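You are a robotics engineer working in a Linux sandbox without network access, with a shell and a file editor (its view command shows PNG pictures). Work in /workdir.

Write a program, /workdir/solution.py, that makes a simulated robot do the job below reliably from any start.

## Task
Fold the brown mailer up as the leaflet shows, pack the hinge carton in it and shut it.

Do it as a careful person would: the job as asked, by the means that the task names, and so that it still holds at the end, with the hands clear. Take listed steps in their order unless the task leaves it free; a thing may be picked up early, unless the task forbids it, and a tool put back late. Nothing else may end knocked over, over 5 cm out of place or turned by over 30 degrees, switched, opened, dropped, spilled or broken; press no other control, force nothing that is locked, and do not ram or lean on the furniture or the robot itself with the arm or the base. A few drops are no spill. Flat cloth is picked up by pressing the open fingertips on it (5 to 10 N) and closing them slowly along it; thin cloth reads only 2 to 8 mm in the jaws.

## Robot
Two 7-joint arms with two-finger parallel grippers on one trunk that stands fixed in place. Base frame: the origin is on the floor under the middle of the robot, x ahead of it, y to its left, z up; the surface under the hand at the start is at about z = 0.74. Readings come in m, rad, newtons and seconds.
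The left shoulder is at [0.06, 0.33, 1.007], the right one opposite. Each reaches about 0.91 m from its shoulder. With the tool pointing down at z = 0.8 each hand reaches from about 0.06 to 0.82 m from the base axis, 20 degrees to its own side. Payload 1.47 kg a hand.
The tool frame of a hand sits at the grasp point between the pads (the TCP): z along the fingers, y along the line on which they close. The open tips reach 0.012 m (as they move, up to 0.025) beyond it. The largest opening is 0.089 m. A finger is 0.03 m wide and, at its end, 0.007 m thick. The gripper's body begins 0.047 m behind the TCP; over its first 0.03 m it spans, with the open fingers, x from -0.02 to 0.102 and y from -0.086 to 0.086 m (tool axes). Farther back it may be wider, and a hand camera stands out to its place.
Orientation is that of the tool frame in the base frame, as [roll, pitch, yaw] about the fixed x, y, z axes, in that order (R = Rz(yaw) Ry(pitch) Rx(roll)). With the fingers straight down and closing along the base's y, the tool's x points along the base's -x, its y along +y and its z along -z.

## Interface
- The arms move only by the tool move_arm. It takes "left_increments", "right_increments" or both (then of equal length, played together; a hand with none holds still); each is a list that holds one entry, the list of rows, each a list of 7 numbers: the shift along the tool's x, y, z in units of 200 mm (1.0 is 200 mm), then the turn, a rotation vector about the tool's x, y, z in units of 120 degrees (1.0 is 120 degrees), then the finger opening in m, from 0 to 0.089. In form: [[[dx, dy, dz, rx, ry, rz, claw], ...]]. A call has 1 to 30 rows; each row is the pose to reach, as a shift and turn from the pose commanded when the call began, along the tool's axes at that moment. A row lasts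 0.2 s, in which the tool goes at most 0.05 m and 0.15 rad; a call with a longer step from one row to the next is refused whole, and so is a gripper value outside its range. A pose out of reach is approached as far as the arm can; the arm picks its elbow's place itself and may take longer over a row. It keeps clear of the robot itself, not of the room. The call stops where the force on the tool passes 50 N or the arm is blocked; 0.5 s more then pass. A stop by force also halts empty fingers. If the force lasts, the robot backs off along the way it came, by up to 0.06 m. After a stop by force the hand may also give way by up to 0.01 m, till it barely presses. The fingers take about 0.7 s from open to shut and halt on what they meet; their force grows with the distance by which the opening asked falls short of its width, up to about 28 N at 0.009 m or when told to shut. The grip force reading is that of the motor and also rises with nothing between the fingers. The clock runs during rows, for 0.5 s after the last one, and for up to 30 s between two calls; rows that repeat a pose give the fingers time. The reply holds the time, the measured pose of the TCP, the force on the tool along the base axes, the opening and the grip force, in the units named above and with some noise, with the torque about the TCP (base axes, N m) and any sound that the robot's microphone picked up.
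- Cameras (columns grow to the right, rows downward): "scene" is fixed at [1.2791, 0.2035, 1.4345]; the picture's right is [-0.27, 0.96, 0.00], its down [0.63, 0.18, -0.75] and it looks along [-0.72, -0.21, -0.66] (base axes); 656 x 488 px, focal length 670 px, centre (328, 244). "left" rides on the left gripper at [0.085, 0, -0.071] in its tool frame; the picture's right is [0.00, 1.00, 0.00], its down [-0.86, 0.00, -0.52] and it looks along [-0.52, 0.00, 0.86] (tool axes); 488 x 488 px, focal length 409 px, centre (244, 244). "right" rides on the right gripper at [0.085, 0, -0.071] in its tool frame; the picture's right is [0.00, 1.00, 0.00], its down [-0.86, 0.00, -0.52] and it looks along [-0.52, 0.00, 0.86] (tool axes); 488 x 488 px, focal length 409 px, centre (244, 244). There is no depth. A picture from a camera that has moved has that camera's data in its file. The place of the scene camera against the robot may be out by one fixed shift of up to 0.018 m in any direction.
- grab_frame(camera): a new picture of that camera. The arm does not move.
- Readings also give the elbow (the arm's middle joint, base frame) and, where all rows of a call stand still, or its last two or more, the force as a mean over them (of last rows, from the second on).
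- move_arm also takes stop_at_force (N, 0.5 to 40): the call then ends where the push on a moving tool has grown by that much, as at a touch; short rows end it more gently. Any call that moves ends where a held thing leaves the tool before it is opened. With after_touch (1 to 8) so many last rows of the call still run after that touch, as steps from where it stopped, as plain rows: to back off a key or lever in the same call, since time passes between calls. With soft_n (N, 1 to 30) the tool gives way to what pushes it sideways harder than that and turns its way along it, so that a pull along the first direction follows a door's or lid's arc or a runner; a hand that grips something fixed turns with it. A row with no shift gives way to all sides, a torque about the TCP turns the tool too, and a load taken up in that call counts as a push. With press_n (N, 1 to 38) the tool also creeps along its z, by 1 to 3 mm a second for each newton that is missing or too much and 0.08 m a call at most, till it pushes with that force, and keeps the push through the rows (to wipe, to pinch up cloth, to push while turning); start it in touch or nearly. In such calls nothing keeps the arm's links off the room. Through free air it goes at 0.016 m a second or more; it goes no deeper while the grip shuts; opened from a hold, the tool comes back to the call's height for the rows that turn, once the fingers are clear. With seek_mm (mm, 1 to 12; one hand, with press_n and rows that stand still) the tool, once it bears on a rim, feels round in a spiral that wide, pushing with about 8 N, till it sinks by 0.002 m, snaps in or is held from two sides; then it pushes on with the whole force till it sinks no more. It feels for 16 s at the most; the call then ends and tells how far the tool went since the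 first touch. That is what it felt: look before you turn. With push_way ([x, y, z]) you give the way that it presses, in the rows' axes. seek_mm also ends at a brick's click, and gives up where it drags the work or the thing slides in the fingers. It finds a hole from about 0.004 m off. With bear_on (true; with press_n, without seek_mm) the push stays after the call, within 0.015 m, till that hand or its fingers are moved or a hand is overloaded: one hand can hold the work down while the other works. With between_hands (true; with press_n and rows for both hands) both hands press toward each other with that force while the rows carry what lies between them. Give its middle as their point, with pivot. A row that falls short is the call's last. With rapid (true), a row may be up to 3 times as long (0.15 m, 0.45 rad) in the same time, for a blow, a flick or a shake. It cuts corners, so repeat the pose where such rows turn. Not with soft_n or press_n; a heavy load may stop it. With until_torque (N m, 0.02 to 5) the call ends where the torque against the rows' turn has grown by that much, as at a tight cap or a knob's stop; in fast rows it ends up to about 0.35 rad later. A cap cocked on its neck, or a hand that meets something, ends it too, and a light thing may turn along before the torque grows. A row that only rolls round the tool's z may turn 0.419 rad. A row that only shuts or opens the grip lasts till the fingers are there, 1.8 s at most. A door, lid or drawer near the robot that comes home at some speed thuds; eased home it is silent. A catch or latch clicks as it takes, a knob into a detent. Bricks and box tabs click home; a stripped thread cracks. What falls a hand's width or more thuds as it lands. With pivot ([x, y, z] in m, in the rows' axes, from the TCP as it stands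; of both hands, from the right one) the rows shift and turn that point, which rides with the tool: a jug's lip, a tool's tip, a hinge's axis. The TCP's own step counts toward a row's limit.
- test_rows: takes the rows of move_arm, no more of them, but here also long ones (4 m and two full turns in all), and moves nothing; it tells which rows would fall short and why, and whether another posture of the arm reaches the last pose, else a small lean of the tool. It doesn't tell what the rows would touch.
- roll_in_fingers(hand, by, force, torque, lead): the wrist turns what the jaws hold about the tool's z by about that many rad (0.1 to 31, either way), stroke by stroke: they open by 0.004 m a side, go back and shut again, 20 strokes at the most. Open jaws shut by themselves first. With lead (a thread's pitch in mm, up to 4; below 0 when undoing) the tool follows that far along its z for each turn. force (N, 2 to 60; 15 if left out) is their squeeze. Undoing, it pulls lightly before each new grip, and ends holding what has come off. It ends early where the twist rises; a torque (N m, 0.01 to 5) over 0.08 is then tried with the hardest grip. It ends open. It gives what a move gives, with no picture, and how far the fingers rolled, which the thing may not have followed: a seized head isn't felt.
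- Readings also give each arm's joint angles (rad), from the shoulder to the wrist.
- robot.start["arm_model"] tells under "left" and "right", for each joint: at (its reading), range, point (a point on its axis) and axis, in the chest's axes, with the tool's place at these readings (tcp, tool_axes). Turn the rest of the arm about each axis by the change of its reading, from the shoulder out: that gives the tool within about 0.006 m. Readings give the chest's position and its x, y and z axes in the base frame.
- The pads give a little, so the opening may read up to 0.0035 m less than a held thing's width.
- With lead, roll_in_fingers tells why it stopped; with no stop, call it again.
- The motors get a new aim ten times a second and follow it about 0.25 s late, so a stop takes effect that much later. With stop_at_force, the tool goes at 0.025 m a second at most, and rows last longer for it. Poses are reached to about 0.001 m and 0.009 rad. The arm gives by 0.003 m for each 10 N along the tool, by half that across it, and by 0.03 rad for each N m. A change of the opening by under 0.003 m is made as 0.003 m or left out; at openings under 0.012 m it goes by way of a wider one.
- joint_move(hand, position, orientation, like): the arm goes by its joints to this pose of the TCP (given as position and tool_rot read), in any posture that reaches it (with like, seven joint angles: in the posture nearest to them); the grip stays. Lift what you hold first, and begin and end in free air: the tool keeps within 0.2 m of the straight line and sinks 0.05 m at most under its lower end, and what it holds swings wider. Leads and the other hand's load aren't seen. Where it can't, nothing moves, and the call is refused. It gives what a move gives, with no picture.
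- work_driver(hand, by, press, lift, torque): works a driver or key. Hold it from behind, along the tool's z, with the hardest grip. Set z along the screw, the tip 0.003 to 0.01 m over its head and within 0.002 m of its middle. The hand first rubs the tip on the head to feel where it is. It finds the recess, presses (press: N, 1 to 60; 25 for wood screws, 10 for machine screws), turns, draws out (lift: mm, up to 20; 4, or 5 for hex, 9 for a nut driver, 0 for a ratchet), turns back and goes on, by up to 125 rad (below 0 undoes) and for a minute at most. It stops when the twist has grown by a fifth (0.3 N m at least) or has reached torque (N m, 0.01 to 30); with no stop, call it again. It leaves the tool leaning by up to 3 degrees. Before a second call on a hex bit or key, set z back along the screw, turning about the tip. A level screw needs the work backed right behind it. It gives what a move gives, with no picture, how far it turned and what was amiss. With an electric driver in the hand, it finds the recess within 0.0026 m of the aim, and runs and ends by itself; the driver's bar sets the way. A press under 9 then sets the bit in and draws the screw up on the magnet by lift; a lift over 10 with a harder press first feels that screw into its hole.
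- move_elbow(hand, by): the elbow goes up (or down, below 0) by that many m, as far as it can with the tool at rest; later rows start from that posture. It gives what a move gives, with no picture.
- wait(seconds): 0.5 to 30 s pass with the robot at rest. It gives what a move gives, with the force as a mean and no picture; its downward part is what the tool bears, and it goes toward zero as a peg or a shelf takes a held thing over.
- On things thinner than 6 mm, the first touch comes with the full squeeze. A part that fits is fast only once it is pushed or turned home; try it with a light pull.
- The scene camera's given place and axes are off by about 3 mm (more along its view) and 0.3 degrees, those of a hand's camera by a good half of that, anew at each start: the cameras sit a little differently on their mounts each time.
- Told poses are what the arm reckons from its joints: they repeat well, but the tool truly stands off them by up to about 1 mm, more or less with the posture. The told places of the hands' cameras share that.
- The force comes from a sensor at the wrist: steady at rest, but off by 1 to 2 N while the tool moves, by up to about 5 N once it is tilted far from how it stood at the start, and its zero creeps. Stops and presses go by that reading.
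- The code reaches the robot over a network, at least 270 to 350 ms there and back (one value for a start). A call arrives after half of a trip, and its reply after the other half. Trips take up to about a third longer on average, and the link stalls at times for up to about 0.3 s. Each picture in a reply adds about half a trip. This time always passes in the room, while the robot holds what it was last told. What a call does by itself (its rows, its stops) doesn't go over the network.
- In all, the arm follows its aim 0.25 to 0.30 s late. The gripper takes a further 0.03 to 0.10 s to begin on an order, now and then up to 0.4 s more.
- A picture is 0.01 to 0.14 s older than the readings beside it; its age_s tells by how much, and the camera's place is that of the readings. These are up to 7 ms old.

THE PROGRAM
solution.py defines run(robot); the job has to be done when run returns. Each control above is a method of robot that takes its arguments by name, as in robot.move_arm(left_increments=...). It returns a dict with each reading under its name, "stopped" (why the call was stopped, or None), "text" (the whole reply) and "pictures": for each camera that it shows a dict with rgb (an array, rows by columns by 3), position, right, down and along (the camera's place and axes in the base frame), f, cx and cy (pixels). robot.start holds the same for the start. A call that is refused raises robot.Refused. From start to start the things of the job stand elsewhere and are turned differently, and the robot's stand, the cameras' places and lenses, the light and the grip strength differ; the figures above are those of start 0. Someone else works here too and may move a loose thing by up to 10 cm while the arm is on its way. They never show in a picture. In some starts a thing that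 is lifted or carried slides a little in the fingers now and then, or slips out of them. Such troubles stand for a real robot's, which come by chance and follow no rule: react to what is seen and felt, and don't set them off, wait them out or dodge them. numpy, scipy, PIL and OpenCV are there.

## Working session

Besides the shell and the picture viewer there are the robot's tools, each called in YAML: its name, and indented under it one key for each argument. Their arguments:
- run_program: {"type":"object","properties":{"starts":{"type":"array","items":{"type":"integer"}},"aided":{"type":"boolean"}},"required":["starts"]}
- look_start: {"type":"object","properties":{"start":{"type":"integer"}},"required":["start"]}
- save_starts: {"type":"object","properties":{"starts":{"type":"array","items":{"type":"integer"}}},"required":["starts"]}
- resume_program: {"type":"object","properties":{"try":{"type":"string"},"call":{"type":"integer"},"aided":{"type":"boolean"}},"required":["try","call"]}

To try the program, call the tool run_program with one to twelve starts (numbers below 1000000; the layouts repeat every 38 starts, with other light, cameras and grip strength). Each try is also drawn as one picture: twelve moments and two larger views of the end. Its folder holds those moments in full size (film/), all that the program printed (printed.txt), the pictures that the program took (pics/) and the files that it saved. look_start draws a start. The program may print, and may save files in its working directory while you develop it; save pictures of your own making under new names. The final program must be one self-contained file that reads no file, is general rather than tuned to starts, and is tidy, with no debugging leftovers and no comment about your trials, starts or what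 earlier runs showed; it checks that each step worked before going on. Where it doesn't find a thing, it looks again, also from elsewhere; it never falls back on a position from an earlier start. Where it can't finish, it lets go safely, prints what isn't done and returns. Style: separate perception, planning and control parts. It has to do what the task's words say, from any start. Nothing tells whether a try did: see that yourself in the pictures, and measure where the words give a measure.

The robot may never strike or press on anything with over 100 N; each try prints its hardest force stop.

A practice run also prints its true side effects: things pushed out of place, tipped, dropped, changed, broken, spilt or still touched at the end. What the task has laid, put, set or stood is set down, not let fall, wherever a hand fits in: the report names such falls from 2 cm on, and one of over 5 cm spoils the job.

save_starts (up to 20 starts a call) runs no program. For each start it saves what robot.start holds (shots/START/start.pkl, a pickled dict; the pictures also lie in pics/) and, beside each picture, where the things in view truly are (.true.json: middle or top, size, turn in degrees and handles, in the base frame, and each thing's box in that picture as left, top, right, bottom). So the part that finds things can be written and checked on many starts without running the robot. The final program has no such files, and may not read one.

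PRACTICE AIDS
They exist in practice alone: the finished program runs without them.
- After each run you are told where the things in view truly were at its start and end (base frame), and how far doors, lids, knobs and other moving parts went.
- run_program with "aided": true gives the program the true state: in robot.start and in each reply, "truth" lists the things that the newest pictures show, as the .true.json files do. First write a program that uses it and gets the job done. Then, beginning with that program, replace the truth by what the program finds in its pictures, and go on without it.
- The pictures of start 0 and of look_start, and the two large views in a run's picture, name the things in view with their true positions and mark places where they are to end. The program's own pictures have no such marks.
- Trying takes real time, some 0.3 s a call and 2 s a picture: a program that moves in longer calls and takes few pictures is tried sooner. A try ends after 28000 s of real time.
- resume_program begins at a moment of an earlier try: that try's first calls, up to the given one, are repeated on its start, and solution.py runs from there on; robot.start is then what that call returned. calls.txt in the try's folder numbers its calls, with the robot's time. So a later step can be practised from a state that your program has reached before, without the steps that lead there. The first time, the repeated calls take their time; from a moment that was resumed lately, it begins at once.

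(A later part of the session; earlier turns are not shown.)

```bash
cd /workdir && ls -la . src dev && wc -l src/*
```

```text
.:
total 124
drwxr-xr-x  9 agent agent  4096 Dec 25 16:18 .
drwxr-xr-x 22 root  root   4096 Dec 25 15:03 ..
drwxr-xr-x  2 agent agent  4096 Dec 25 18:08 dev
-rwxr-xr-x  1 agent agent   106 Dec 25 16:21 mk.sh
drwxr-xr-x  5 agent agent  4096 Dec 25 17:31 old
drwxr-xr-x  2 agent agent  4096 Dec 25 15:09 pics
drwxr-xr-x 45 agent agent  4096 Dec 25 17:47 runs
drwxr-xr-x 40 agent agent  4096 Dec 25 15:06 shots
-rw-r--r--  1 agent agent 77081 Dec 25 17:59 solution.py
drwxr-xr-x  2 agent agent  4096 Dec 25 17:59 src
drwxr-xr-x  3 agent agent  4096 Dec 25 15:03 start0

dev:
total 188
drwxr-xr-x 2 agent agent 4096 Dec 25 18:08 .
drwxr-xr-x 9 agent agent 4096 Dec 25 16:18 ..
-rw-r--r-- 1 agent agent 6108 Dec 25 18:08 aid.py
-rw-r--r-- 1 agent agent  602 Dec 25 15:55 c1.py
-rw-r--r-- 1 agent agent  754 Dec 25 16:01 c2.py
-rw-r--r-- 1 agent agent  381 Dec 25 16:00 c3.py
-rw-r--r-- 1 agent agent  448 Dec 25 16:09 c4.py
-rw-r--r-- 1 agent agent 1350 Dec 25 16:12 c5.py
-rw-r--r-- 1 agent agent 4693 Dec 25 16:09 chk.py
-rw-r--r-- 1 agent agent  567 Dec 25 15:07 e1.py
-rw-r--r-- 1 agent agent  406 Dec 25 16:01 e10.py
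-rw-r--r-- 1 agent agent  219 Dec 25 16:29 e11.py
-rw-r--r-- 1 agent agent  645 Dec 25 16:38 e12.py
-rw-r--r-- 1 agent agent  610 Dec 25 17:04 e13.py
-rw-r--r-- 1 agent agent  934 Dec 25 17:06 e14.py
-rw-r--r-- 1 agent agent  337 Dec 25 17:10 e15.py
-rw-r--r-- 1 agent agent 1981 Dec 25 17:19 e16.py
-rw-r--r-- 1 agent agent  571 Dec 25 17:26 e17.py
-rw-r--r-- 1 agent agent  163 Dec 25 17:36 e18.py
-rw-r--r-- 1 agent agent  117 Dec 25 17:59 e19.py
-rw-r--r-- 1 agent agent 1424 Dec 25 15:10 e2.py
-rw-r--r-- 1 agent agent 1371 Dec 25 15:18 e3.py
-rw-r--r-- 1 agent agent  631 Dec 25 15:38 e4.py
-rw-r--r-- 1 agent agent  396 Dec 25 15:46 e5.py
-rw-r--r-- 1 agent agent  647 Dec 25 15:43 e6.py
-rw-r--r-- 1 agent agent 1055 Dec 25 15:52 e7.py
-rw-r--r-- 1 agent agent  402 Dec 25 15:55 e8.py
-rw-r--r-- 1 agent agent  280 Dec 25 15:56 e9.py
-rw-r--r-- 1 agent agent  233 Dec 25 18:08 ed.py
-rw-r--r-- 1 agent agent 4039 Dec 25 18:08 fake.py
-rw-r--r-- 1 agent agent 5817 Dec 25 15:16 lib0.py
-rw-r--r-- 1 agent agent  740 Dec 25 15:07 mont.py
-rw-r--r-- 1 agent agent  823 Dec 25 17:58 off.py
-rw-r--r-- 1 agent agent 9911 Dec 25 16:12 ops.py
-rw-r--r-- 1 agent agent 1326 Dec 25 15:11 rect.py
-rw-r--r-- 1 agent agent 1266 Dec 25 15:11 rect2.py
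-rw-r--r-- 1 agent agent  388 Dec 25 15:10 t1.py
-rw-r--r-- 1 agent agent  872 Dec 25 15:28 t2.py
-rw-r--r-- 1 agent agent 1444 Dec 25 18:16 t3.py
-rw-r--r-- 1 agent agent 1996 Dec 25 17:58 t4.py
-rw-r--r-- 1 agent agent  997 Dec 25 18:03 t5.py
-rw-r--r-- 1 agent agent  480 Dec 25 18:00 t6.py

src:
total 92
drwxr-xr-x 2 agent agent  4096 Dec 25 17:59 .
drwxr-xr-x 9 agent agent  4096 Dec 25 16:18 ..
-rw-r--r-- 1 agent agent  2535 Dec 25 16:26 a_geom.py
-rw-r--r-- 1 agent agent  5244 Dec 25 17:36 b_model.py
-rw-r--r-- 1 agent agent 11445 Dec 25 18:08 c_arm.py
-rw-r--r-- 1 agent agent 15937 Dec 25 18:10 e_strokes.py
-rw-r--r-- 1 agent agent 13675 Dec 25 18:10 f_planner.py
-rw-r--r-- 1 agent agent 27255 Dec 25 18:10 g_job.py
   92 src/a_geom.py
  114 src/b_model.py
  233 src/c_arm.py
  304 src/e_strokes.py
  262 src/f_planner.py
  570 src/g_job.py
 1575 total
```

```bash
cd /workdir && cat src/a_geom.py src/b_model.py src/c_arm.py
```

```text
import functools
import itertools
import re

import cv2
import numpy as np
from scipy.spatial.transform import Rotation

# ----------------------------------------------------------------------------------------------
# Geometry. Lengths are in mm and angles in degrees; a pose is a 4 x 4 matrix.
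# ----------------------------------------------------------------------------------------------

X, Y, Z = np.eye(3)


class Trouble(Exception):
    """Something that keeps a step of the job from being done."""


def sin(angle):
    return np.sin(np.radians(angle))


def cos(angle):
    return np.cos(np.radians(angle))


def wrap(angle, period=360.0):
    return (angle + period / 2) % period - period / 2


def unit(vector):
    vector = np.asarray(vector, float)
    return vector / np.linalg.norm(vector)


def pose(rotation=None, position=(0, 0, 0)):
    result = np.eye(4)
    if rotation is not None:
        result[:3, :3] = rotation
    result[:3, 3] = position
    return result


def shift(vector):
    return pose(None, vector)


def turn(axis, angle, about=(0, 0, 0)):
    """The motion that turns things by `angle` about the line along the unit `axis` through `about`."""
    x, y, z = axis
    cross = np.array([[0, -z, y], [z, 0, -x], [-y, x, 0]], float)
    rotation = np.eye(3) + sin(angle) * cross + (1 - cos(angle)) * cross @ cross
    return pose(rotation, np.asarray(about, float) - rotation @ about)


def inverse(frame):
    return pose(frame[:3, :3].T, -frame[:3, :3].T @ frame[:3, 3])


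def apply(frame, points):
    return np.asarray(points, float) @ frame[:3, :3].T + frame[:3, 3]


def axes(z, x):
    """The rotation whose z axis is along `z` and whose x axis is as near to `x` as can be."""
    z = unit(z)
    x = unit(np.asarray(x, float) - z * (z @ x))
    return np.column_stack([x, np.cross(z, x), z])


def rotation_vector(rotation):
    return Rotation.from_matrix(rotation).as_rotvec()


def blend(first, second, share):
    spin = rotation_vector(first[:3, :3].T @ second[:3, :3])
    return pose(first[:3, :3] @ Rotation.from_rotvec(spin * share).as_matrix(),
                first[:3, 3] + share * (second[:3, 3] - first[:3, 3]))


def steps(first, last, step):
    """Evenly spaced values from `first` to `last`, both included, at most `step` apart."""
    return np.linspace(first, last, max(2, int(np.ceil(abs(last - first) / step)) + 1))


def heading(vector):
    return np.degrees(np.arctan2(vector[1], vector[0]))


def bearing(angle):
    return np.array([cos(angle), sin(angle), 0.0])


# ----------------------------------------------------------------------------------------------
# The mailer. Its frame lies on the table under the middle of its floor: x runs along the floor,
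# y points to the front wall and z up. The two ends are called +1 and -1 after the sign of x.
# ----------------------------------------------------------------------------------------------

TABLE = 740.0
CARD = 3.0
HALF_LENGTH, HALF_WIDTH, WALL = 88.3, 51.5, 51.0
EAR_HINGE, EAR = 84.7, 47.3
TOP_HINGE, INNER_HINGE, SIDE_END = 139.5, 146.0, 194.0
LID_HINGE, TUCK_HINGE, TUCK_END = -102.5, -202.0, -246.0
WING_HINGE, WING = 77.0, 41.0
CARTON, LEAFLET = (100.0, 50.0, 26.0), (420.0, 6.0, 312.0)


def _mirrored(half):
    return half + [(-x, y) for x, y in half[::-1]]


def _panels():
    """Name -> (parent, point on the crease, way from the crease into the panel, outline) in the flat blank."""
    panels = {
        'floor': (None, None, None, _mirrored([(HALF_LENGTH, -HALF_WIDTH), (HALF_LENGTH, HALF_WIDTH)])),
        'front': ('floor', (0, HALF_WIDTH), Y,
                  _mirrored([(86, HALF_WIDTH), (86, 102.3), (11, 102.3), (8, 94.5), (3, 91.7)])),
        'back': ('floor', (0, -HALF_WIDTH), -Y, _mirrored([(86, LID_HINGE), (86, -HALF_WIDTH)])),
        'lid': ('back', (0, LID_HINGE), -Y, _mirrored([(WING_HINGE, TUCK_HINGE), (WING_HINGE, LID_HINGE)])),
        'tuck': ('lid', (0, TUCK_HINGE), -Y,
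                 _mirrored([(54, TUCK_END), (63, -243.6), (69.6, -237), (72, -228), (72, TUCK_HINGE)])),
    }
    ear = [(EAR_HINGE, 53.5), (127, 53.5), (132, 58), (132, 84), (107, 99.5), (EAR_HINGE, 99.5)]
    wing = [(WING_HINGE, -195), (118, -179), (118, -145), (114.9, -129.3), (106, -116), (92.7, -107.1),
            (WING_HINGE, -104)]
    for end in (1, -1):
        def place(points, side=1):
            return [(end * x, side * y) for x, y in points]

        def strip(near, far, half_near, half_far):
            return place([(near, -half_near), (far, -half_far), (far, half_far), (near, half_near)])

        panels['front ear', end] = ('front', (end * EAR_HINGE, 0), end * X, place(ear))
        panels['back ear', end] = ('back', (end * EAR_HINGE, 0), end * X, place(ear, -1))
        panels['wing', end] = ('lid', (end * WING_HINGE, 0), end * X, place(wing))
        panels['outer', end] = ('floor', (end * HALF_LENGTH, 0), end * X, strip(HALF_LENGTH, TOP_HINGE, 52, 52))
        panels['top', end] = (('outer', end), (end * TOP_HINGE, 0), end * X, strip(TOP_HINGE, INNER_HINGE, 52, 52))
        panels['inner', end] = (('top', end), (end * INNER_HINGE, 0), end * X, strip(INNER_HINGE, SIDE_END, 48, 45))
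    return panels


PANELS = _panels()


def crease(name, angle):
    """The motion of a panel against its parent when their crease is folded by `angle`."""
    _, point, way, _ = PANELS[name]
    return turn(np.cross(way, Z), angle, (*point, CARD / 2))


class Mailer:
    """Where the mailer stands and how far each of its creases is folded."""

    def __init__(self, x, y, yaw, angles=None):
        self.x, self.y, self.yaw = x, y, yaw
        self.angles = {name: 0.0 for name in PANELS if name != 'floor'} | dict(angles or {})

    def copy(self, angles=None):
        return Mailer(self.x, self.y, self.yaw, self.angles | dict(angles or {}))

    @property
    def frame(self):
        return shift((self.x, self.y, TABLE)) @ turn(Z, self.yaw)

    def offset(self, other):
        """About how far the corners of the floor lie from those of another mailer."""
        return np.hypot(self.x - other.x, self.y - other.y) + 2 * abs(wrap(self.yaw - other.yaw))

    def held_by(self, tool):
        """The mailer with its front wall brought between the jaws of this tool."""
        across = tool[:3, 1] * np.sign(tool[:3, 1] @ self.frame[:3, 1])
        along = bearing(heading(across) - 90)
        middle = tool[:3, 3] - HALF_WIDTH * across + ((self.frame[:3, 3] - tool[:3, 3]) @ along) * along
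        return Mailer(middle[0], middle[1], heading(along), self.angles | {'front': 90.0})

    def panel(self, name, angle=None):
        """Takes points of the flat blank to where they are on this panel, in the mailer's frame."""
        if name == 'floor':
            return np.eye(4)
        return self.panel(PANELS[name][0]) @ crease(name, self.angles[name] if angle is None else angle)

    def outline(self, name, level=CARD / 2):
        flat = np.array([(x, y, level) for x, y in PANELS[name][3]])
        return apply(self.frame @ self.panel(name), flat)


class Block:
    """A box-shaped thing in the room."""

    def __init__(self, frame, size):
        self.frame, self.half = frame, np.asarray(size, float) / 2

    def distance(self, points):
        excess = abs(apply(inverse(self.frame), points)) - self.half
        return np.linalg.norm(np.maximum(excess, 0), axis=1) + np.minimum(excess.max(axis=1), 0)


def carton_at(x, y, yaw, floor=0.0):
    return Block(shift((x, y, TABLE + floor + CARTON[2] / 2)) @ turn(Z, yaw), CARTON)


def leaflet_at(x, foot, yaw=0.0):
    """The leaflet stands on its long edge, whose middle is at (x, foot), and leans back to the right."""
    return Block(shift((x, foot, TABLE)) @ turn(Z, yaw) @ turn(X, 31.8) @ shift(LEAFLET[2] / 2 * Z), LEAFLET)


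# ----------------------------------------------------------------------------------------------
# The arms. A stop is a pose of the TCP with an opening of the fingers.
# ----------------------------------------------------------------------------------------------

HANDS = ('left', 'right')
PAD = 7.0
WIDE = 88.0
# Link, centre from the shoulder and radius of balls that fill the upright left arm; the right one is its mirror image.
LINK_BALLS = np.array([
    (0, 0, 15, 0, 52), (1, 0, -65, 0, 52), (1, 0, -66, 65, 52), (1, 0, -42, 125, 52), (1, 0, -8, 185, 52),
    (2, 0, 0, 240, 52), (2, 52, -35, 293, 52), (3, 52, 60, 293, 50), (3, 32, 52, 340, 50), (3, 0, 26, 385, 48),
    (3, -25, 0, 430, 44), (3, -25, 0, 480, 42), (4, -25, 25, 530, 42), (4, -25, 58, 580, 36), (4, -25, 62, 635, 42),
    (5, -25, -10, 635, 46), (5, -101, 0, 633, 48), (5, -101, 0, 692, 46)])


def other_hand(hand):
    return HANDS[hand == 'left']


def finger_reach(opening):
    """How far the fingertips stand out beyond the TCP."""
    return np.sqrt(55.0 ** 2 - (opening / 2 - 9.0) ** 2) - 31.5


def stop(point, z, x, opening=0.0, spot=(0, 0, 0)):
    """The stop that puts `spot` (tool axes, from the middle between the fingertips) at `point`."""
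    rotation = axes(z, x)
    return pose(rotation, point - rotation @ (np.asarray(spot, float) + finger_reach(opening) * Z)), opening


def moved(motion, stops):
    return [(motion @ frame, opening) for frame, opening in stops]


def rows_through(begin, stops, stride=45.0, swing=8.0):
    """Stops close enough to be rows; a stop that repeats the last one is kept as a pause."""
    rows = []
    for end in stops:
        way = np.linalg.norm(end[0][:3, 3] - begin[0][:3, 3])
        angle = np.degrees(np.linalg.norm(rotation_vector(begin[0][:3, :3].T @ end[0][:3, :3])))
        count = max(1, int(np.ceil(max(way / stride, angle / swing) - 1e-6)))
        rows += [(blend(begin[0], end[0], k / count), begin[1] + (end[1] - begin[1]) * k / count)
                 for k in range(1, count + 1)]
        begin = end
    return rows


def gripper_balls(frame, opening):
    """Balls (x, y, z, radius) that roughly fill the gripper; the fingers come first."""
    tip, half = finger_reach(opening), opening / 2
    balls = [(0, side * (half + out), tip - back, radius)
             for out, back, radius in ((4, 10, 10), (7, 30, 13), (25, 64, 22)) for side in (1, -1)]
    balls += [(5, 25, -75, 30), (5, -25, -75, 30), (0, 0, -125, 45), (-36, 0, -99, 24),
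              (55, 0, -90, 14), (93, 0, -80, 28)]
    balls = np.array(balls, float)
    return np.column_stack([apply(frame, balls[:, :3]), balls[:, 3]])


class Kinematics:
    """One arm, described as it stands when all its joints read zero: straight up."""

    def __init__(self, start, hand):
        model = start['arm_model'][hand]
        chest = pose(np.array(start['chest axes']).T, 1000 * np.array(start['chest position']))
        tool = np.array(model['tool_axes'])
        self.limits = np.array(model['range'])
        self.points = apply(chest, 1000 * np.array(model['point']))
        self.axes = np.array([unit(chest[:3, :3] @ axis) for axis in model['axis']])
        self.tool = chest @ pose(axes(tool[2], tool[0]), 1000 * np.array(model['tcp']))
        self.tool, self.points, self.axes = self.forward(-np.array(model['at']))
        self.shoulder = self.points[0]
        self.centres = self.shoulder + LINK_BALLS[:, 1:4] * (1, 1 if hand == 'left' else -1, 1)

    def motions(self, joints):
        """The motion of each link."""
        return np.array(list(itertools.accumulate(map(turn, self.axes, np.degrees(joints), self.points), np.matmul)))

    def forward(self, joints):
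        """The tool's pose, and a point on each joint's axis with that axis."""
        motions = self.motions(joints)
        return (motions[-1] @ self.tool, np.einsum('nij,nj->ni', motions[:, :3, :3], self.points) + motions[:, :3, 3],
                np.einsum('nij,nj->ni', motions[:, :3, :3], self.axes))

    def body(self, joints, opening):
        """Balls (x, y, z, radius) that roughly fill the gripper and the arm."""
        motions = self.motions(joints)
        links = motions[LINK_BALLS[:, 0]]
        centres = np.einsum('nij,nj->ni', links[:, :3, :3], self.centres) + links[:, :3, 3]
        return np.vstack([gripper_balls(motions[-1] @ self.tool, opening), np.column_stack([centres, LINK_BALLS[:, 4]])])

    def solve(self, target, joints, wish=None, rounds=40):
        """Joints near the given ones for a pose, drawn toward `wish`, and the miss in mm."""
        pull = np.array([0.15, 0, 0.5, 0, 0.15, 0, 0])
        for done in range(rounds):
            tool, points, directions = self.forward(joints)
            jacobian = np.vstack([np.cross(directions, tool[:3, 3] - points).T, 300 * directions.T])
            miss = np.concatenate([target[:3, 3] - tool[:3, 3],
                                   300 * rotation_vector(target[:3, :3] @ tool[:3, :3].T)])
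            back = jacobian.T @ np.linalg.inv(jacobian @ jacobian.T + 10 * np.eye(6))
            change = back @ miss
            if wish is not None and done < rounds - 8:
                change += (np.eye(7) - back @ jacobian) @ ((wish - joints) * pull)
            size = abs(change).max()
            if size < 1e-3:
                break
            joints = np.clip(joints + change * min(1, 0.4 / size), self.limits[:, 0] + 0.05, self.limits[:, 1] - 0.05)
        return joints, np.linalg.norm(miss)

    def postures(self, target, swivel=0.0):
        """Joints for a pose with the elbow up or swung aside, one set for each way in which the wrist can be wound."""
        toward = np.radians(heading(target[:3, 3] - 200 * target[:3, 2] - self.shoulder)) * self.axes[0, 2]
        found = []
        for roll in (0.0, -2.4, 2.4):
            for twist in (0.0, -1.2, 1.2):
                wish = np.array([toward, 0.2, swivel, 1.3, twist, 1.1, roll])
                joints, miss = self.solve(target, wish, wish * (1, 1, 1, 1, 0, 1, 1))
                if miss < 1 and all(abs(joints - other).max() > 0.3 for other in found):
                    found.append(joints)
                if miss < 1:
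                    break
        return found

    def follow(self, joints, frames):
        """The joints along poses, or None where one of them is out of reach."""
        track = []
        for frame in frames:
            joints, miss = self.solve(frame, joints)
            if miss > 1:
                return None
            track.append(joints)
        return np.array(track)

    def margin(self, track):
        """How far the joints stay from the ends of their ranges, in rad."""
        return np.minimum(track - self.limits[:, 0], self.limits[:, 1] - track).min()

    def slack(self, track):
        """How much farther the arm could stretch, in mm."""
        links = np.linalg.norm(self.points[3] - self.points[1]) + np.linalg.norm(self.points[4] - self.points[3])
        return links - max(np.linalg.norm(self.forward(joints)[1][4] - self.shoulder) for joints in track)

    def track(self, frames, swivel=0.0):
        """The joints along poses from the posture that suits them best, or None."""
        tracks = [self.follow(joints, frames) for joints in self.postures(frames[0], swivel)]
        tracks = [track for track in tracks if track is not None]
        return max(tracks, default=None,
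                   key=lambda track: min(self.margin(track), 0.5) - 0.3 * abs(track[:, 2] - swivel).max()
                   - 0.1 * abs(track[:, 4]).max())


class Arms:
    """Sends the arms along stops and keeps track of what they were last told and what they read."""

    def __init__(self, robot):
        self.robot = robot
        self.reply = robot.start
        self.kinematics = {hand: Kinematics(robot.start, hand) for hand in HANDS}
        self.told = {hand: (self.tool(hand), min(WIDE, self.opening(hand))) for hand in HANDS}

    def tool(self, hand):
        rotation = Rotation.from_euler('xyz', self.reply[hand + '_tool_rot']).as_matrix()
        return pose(rotation, 1000 * np.array(self.reply[hand + '_position']))

    def opening(self, hand):
        return 1000 * self.reply[hand + '_opening']

    def force(self, hand):
        return np.array(self.reply[hand + '_contact_force'])

    def joints(self, hand):
        return np.array(self.reply[hand + '_joint angles'])

    def body(self, hand):
        return self.kinematics[hand].body(self.joints(hand), self.opening(hand))

    def call(self, control, **arguments):
        try:
            self.reply = control(**arguments)
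        except self.robot.Refused as refusal:
            raise Trouble(str(refusal)) from refusal

    def play(self, hand, rows, **options):
        """One call of up to 30 rows; gives why it was stopped, or None."""
        def increment(frame, opening):
            step = inverse(self.told[hand][0]) @ frame
            spin = np.degrees(rotation_vector(step[:3, :3]))
            return [float(value) for value in (*step[:3, 3] / 200, *spin / 120, opening / 1000)]

        self.call(self.robot.move_arm, **{hand + '_increments': [[increment(*row) for row in rows]]}, **options)
        self.told[hand] = (self.tool(hand), rows[-1][1]) if self.reply['stopped'] else rows[-1]
        return self.reply['stopped']

    def move(self, hand, stops, stride=45.0, laden=False):
        """Goes along stops. Card that hinges between the pads ends a call, but not the move; a lost load does."""
        while stops:
            rows = rows_through(self.told[hand], stops, stride)
            stopped = self.play(hand, rows[:30])
            if stopped and (laden or 'left the tool' not in stopped):
                raise Trouble(stopped)
            row = re.search(r'row (\d+)', stopped or '')
            stops = rows[int(row[1]) if row else 30:]
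            if stopped and not stops:
                self.play(hand, rows_through(self.told[hand], rows[-1:]))

    def jump(self, hand, joints, splits=2):
        """Goes by the joints to the pose that these give; where the robot finds no way, in shorter legs."""
        frame = self.kinematics[hand].forward(joints)[0]
        try:
            self.call(self.robot.joint_move, hand=hand, position=(frame[:3, 3] / 1000).tolist(), like=joints.tolist(),
                      orientation=Rotation.from_matrix(frame[:3, :3]).as_euler('xyz').tolist())
        except Trouble:
            if not splits:
                raise
            for leg in ((self.joints(hand) + joints) / 2, joints):
                self.jump(hand, leg, splits - 1)
        self.told[hand] = (self.tool(hand) if self.reply['stopped'] else frame, self.told[hand][1])
        if self.reply['stopped']:
            raise Trouble(self.reply['stopped'])

    def bear(self, hand, force):
        """Leans with this force on what lies just under the fingers, without dragging it sideways."""
        free = self.force(hand)
        inward = self.kinematics[hand].shoulder - self.told[hand][0][:3, 3]
        step = (0.35 * unit(inward * (1, 1, 0)) - Z) * force / 2.2
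        for _ in range(5):
            self.move(hand, moved(shift(step), [self.told[hand]]), stride=5)
            excess = self.force(hand) - free - force * Z
            if np.linalg.norm(excess) < 0.17 * force:
                return
            step = np.clip(excess / 2.2, -8, 8)
        raise Trouble('the fingers find nothing firm to lean on')
```

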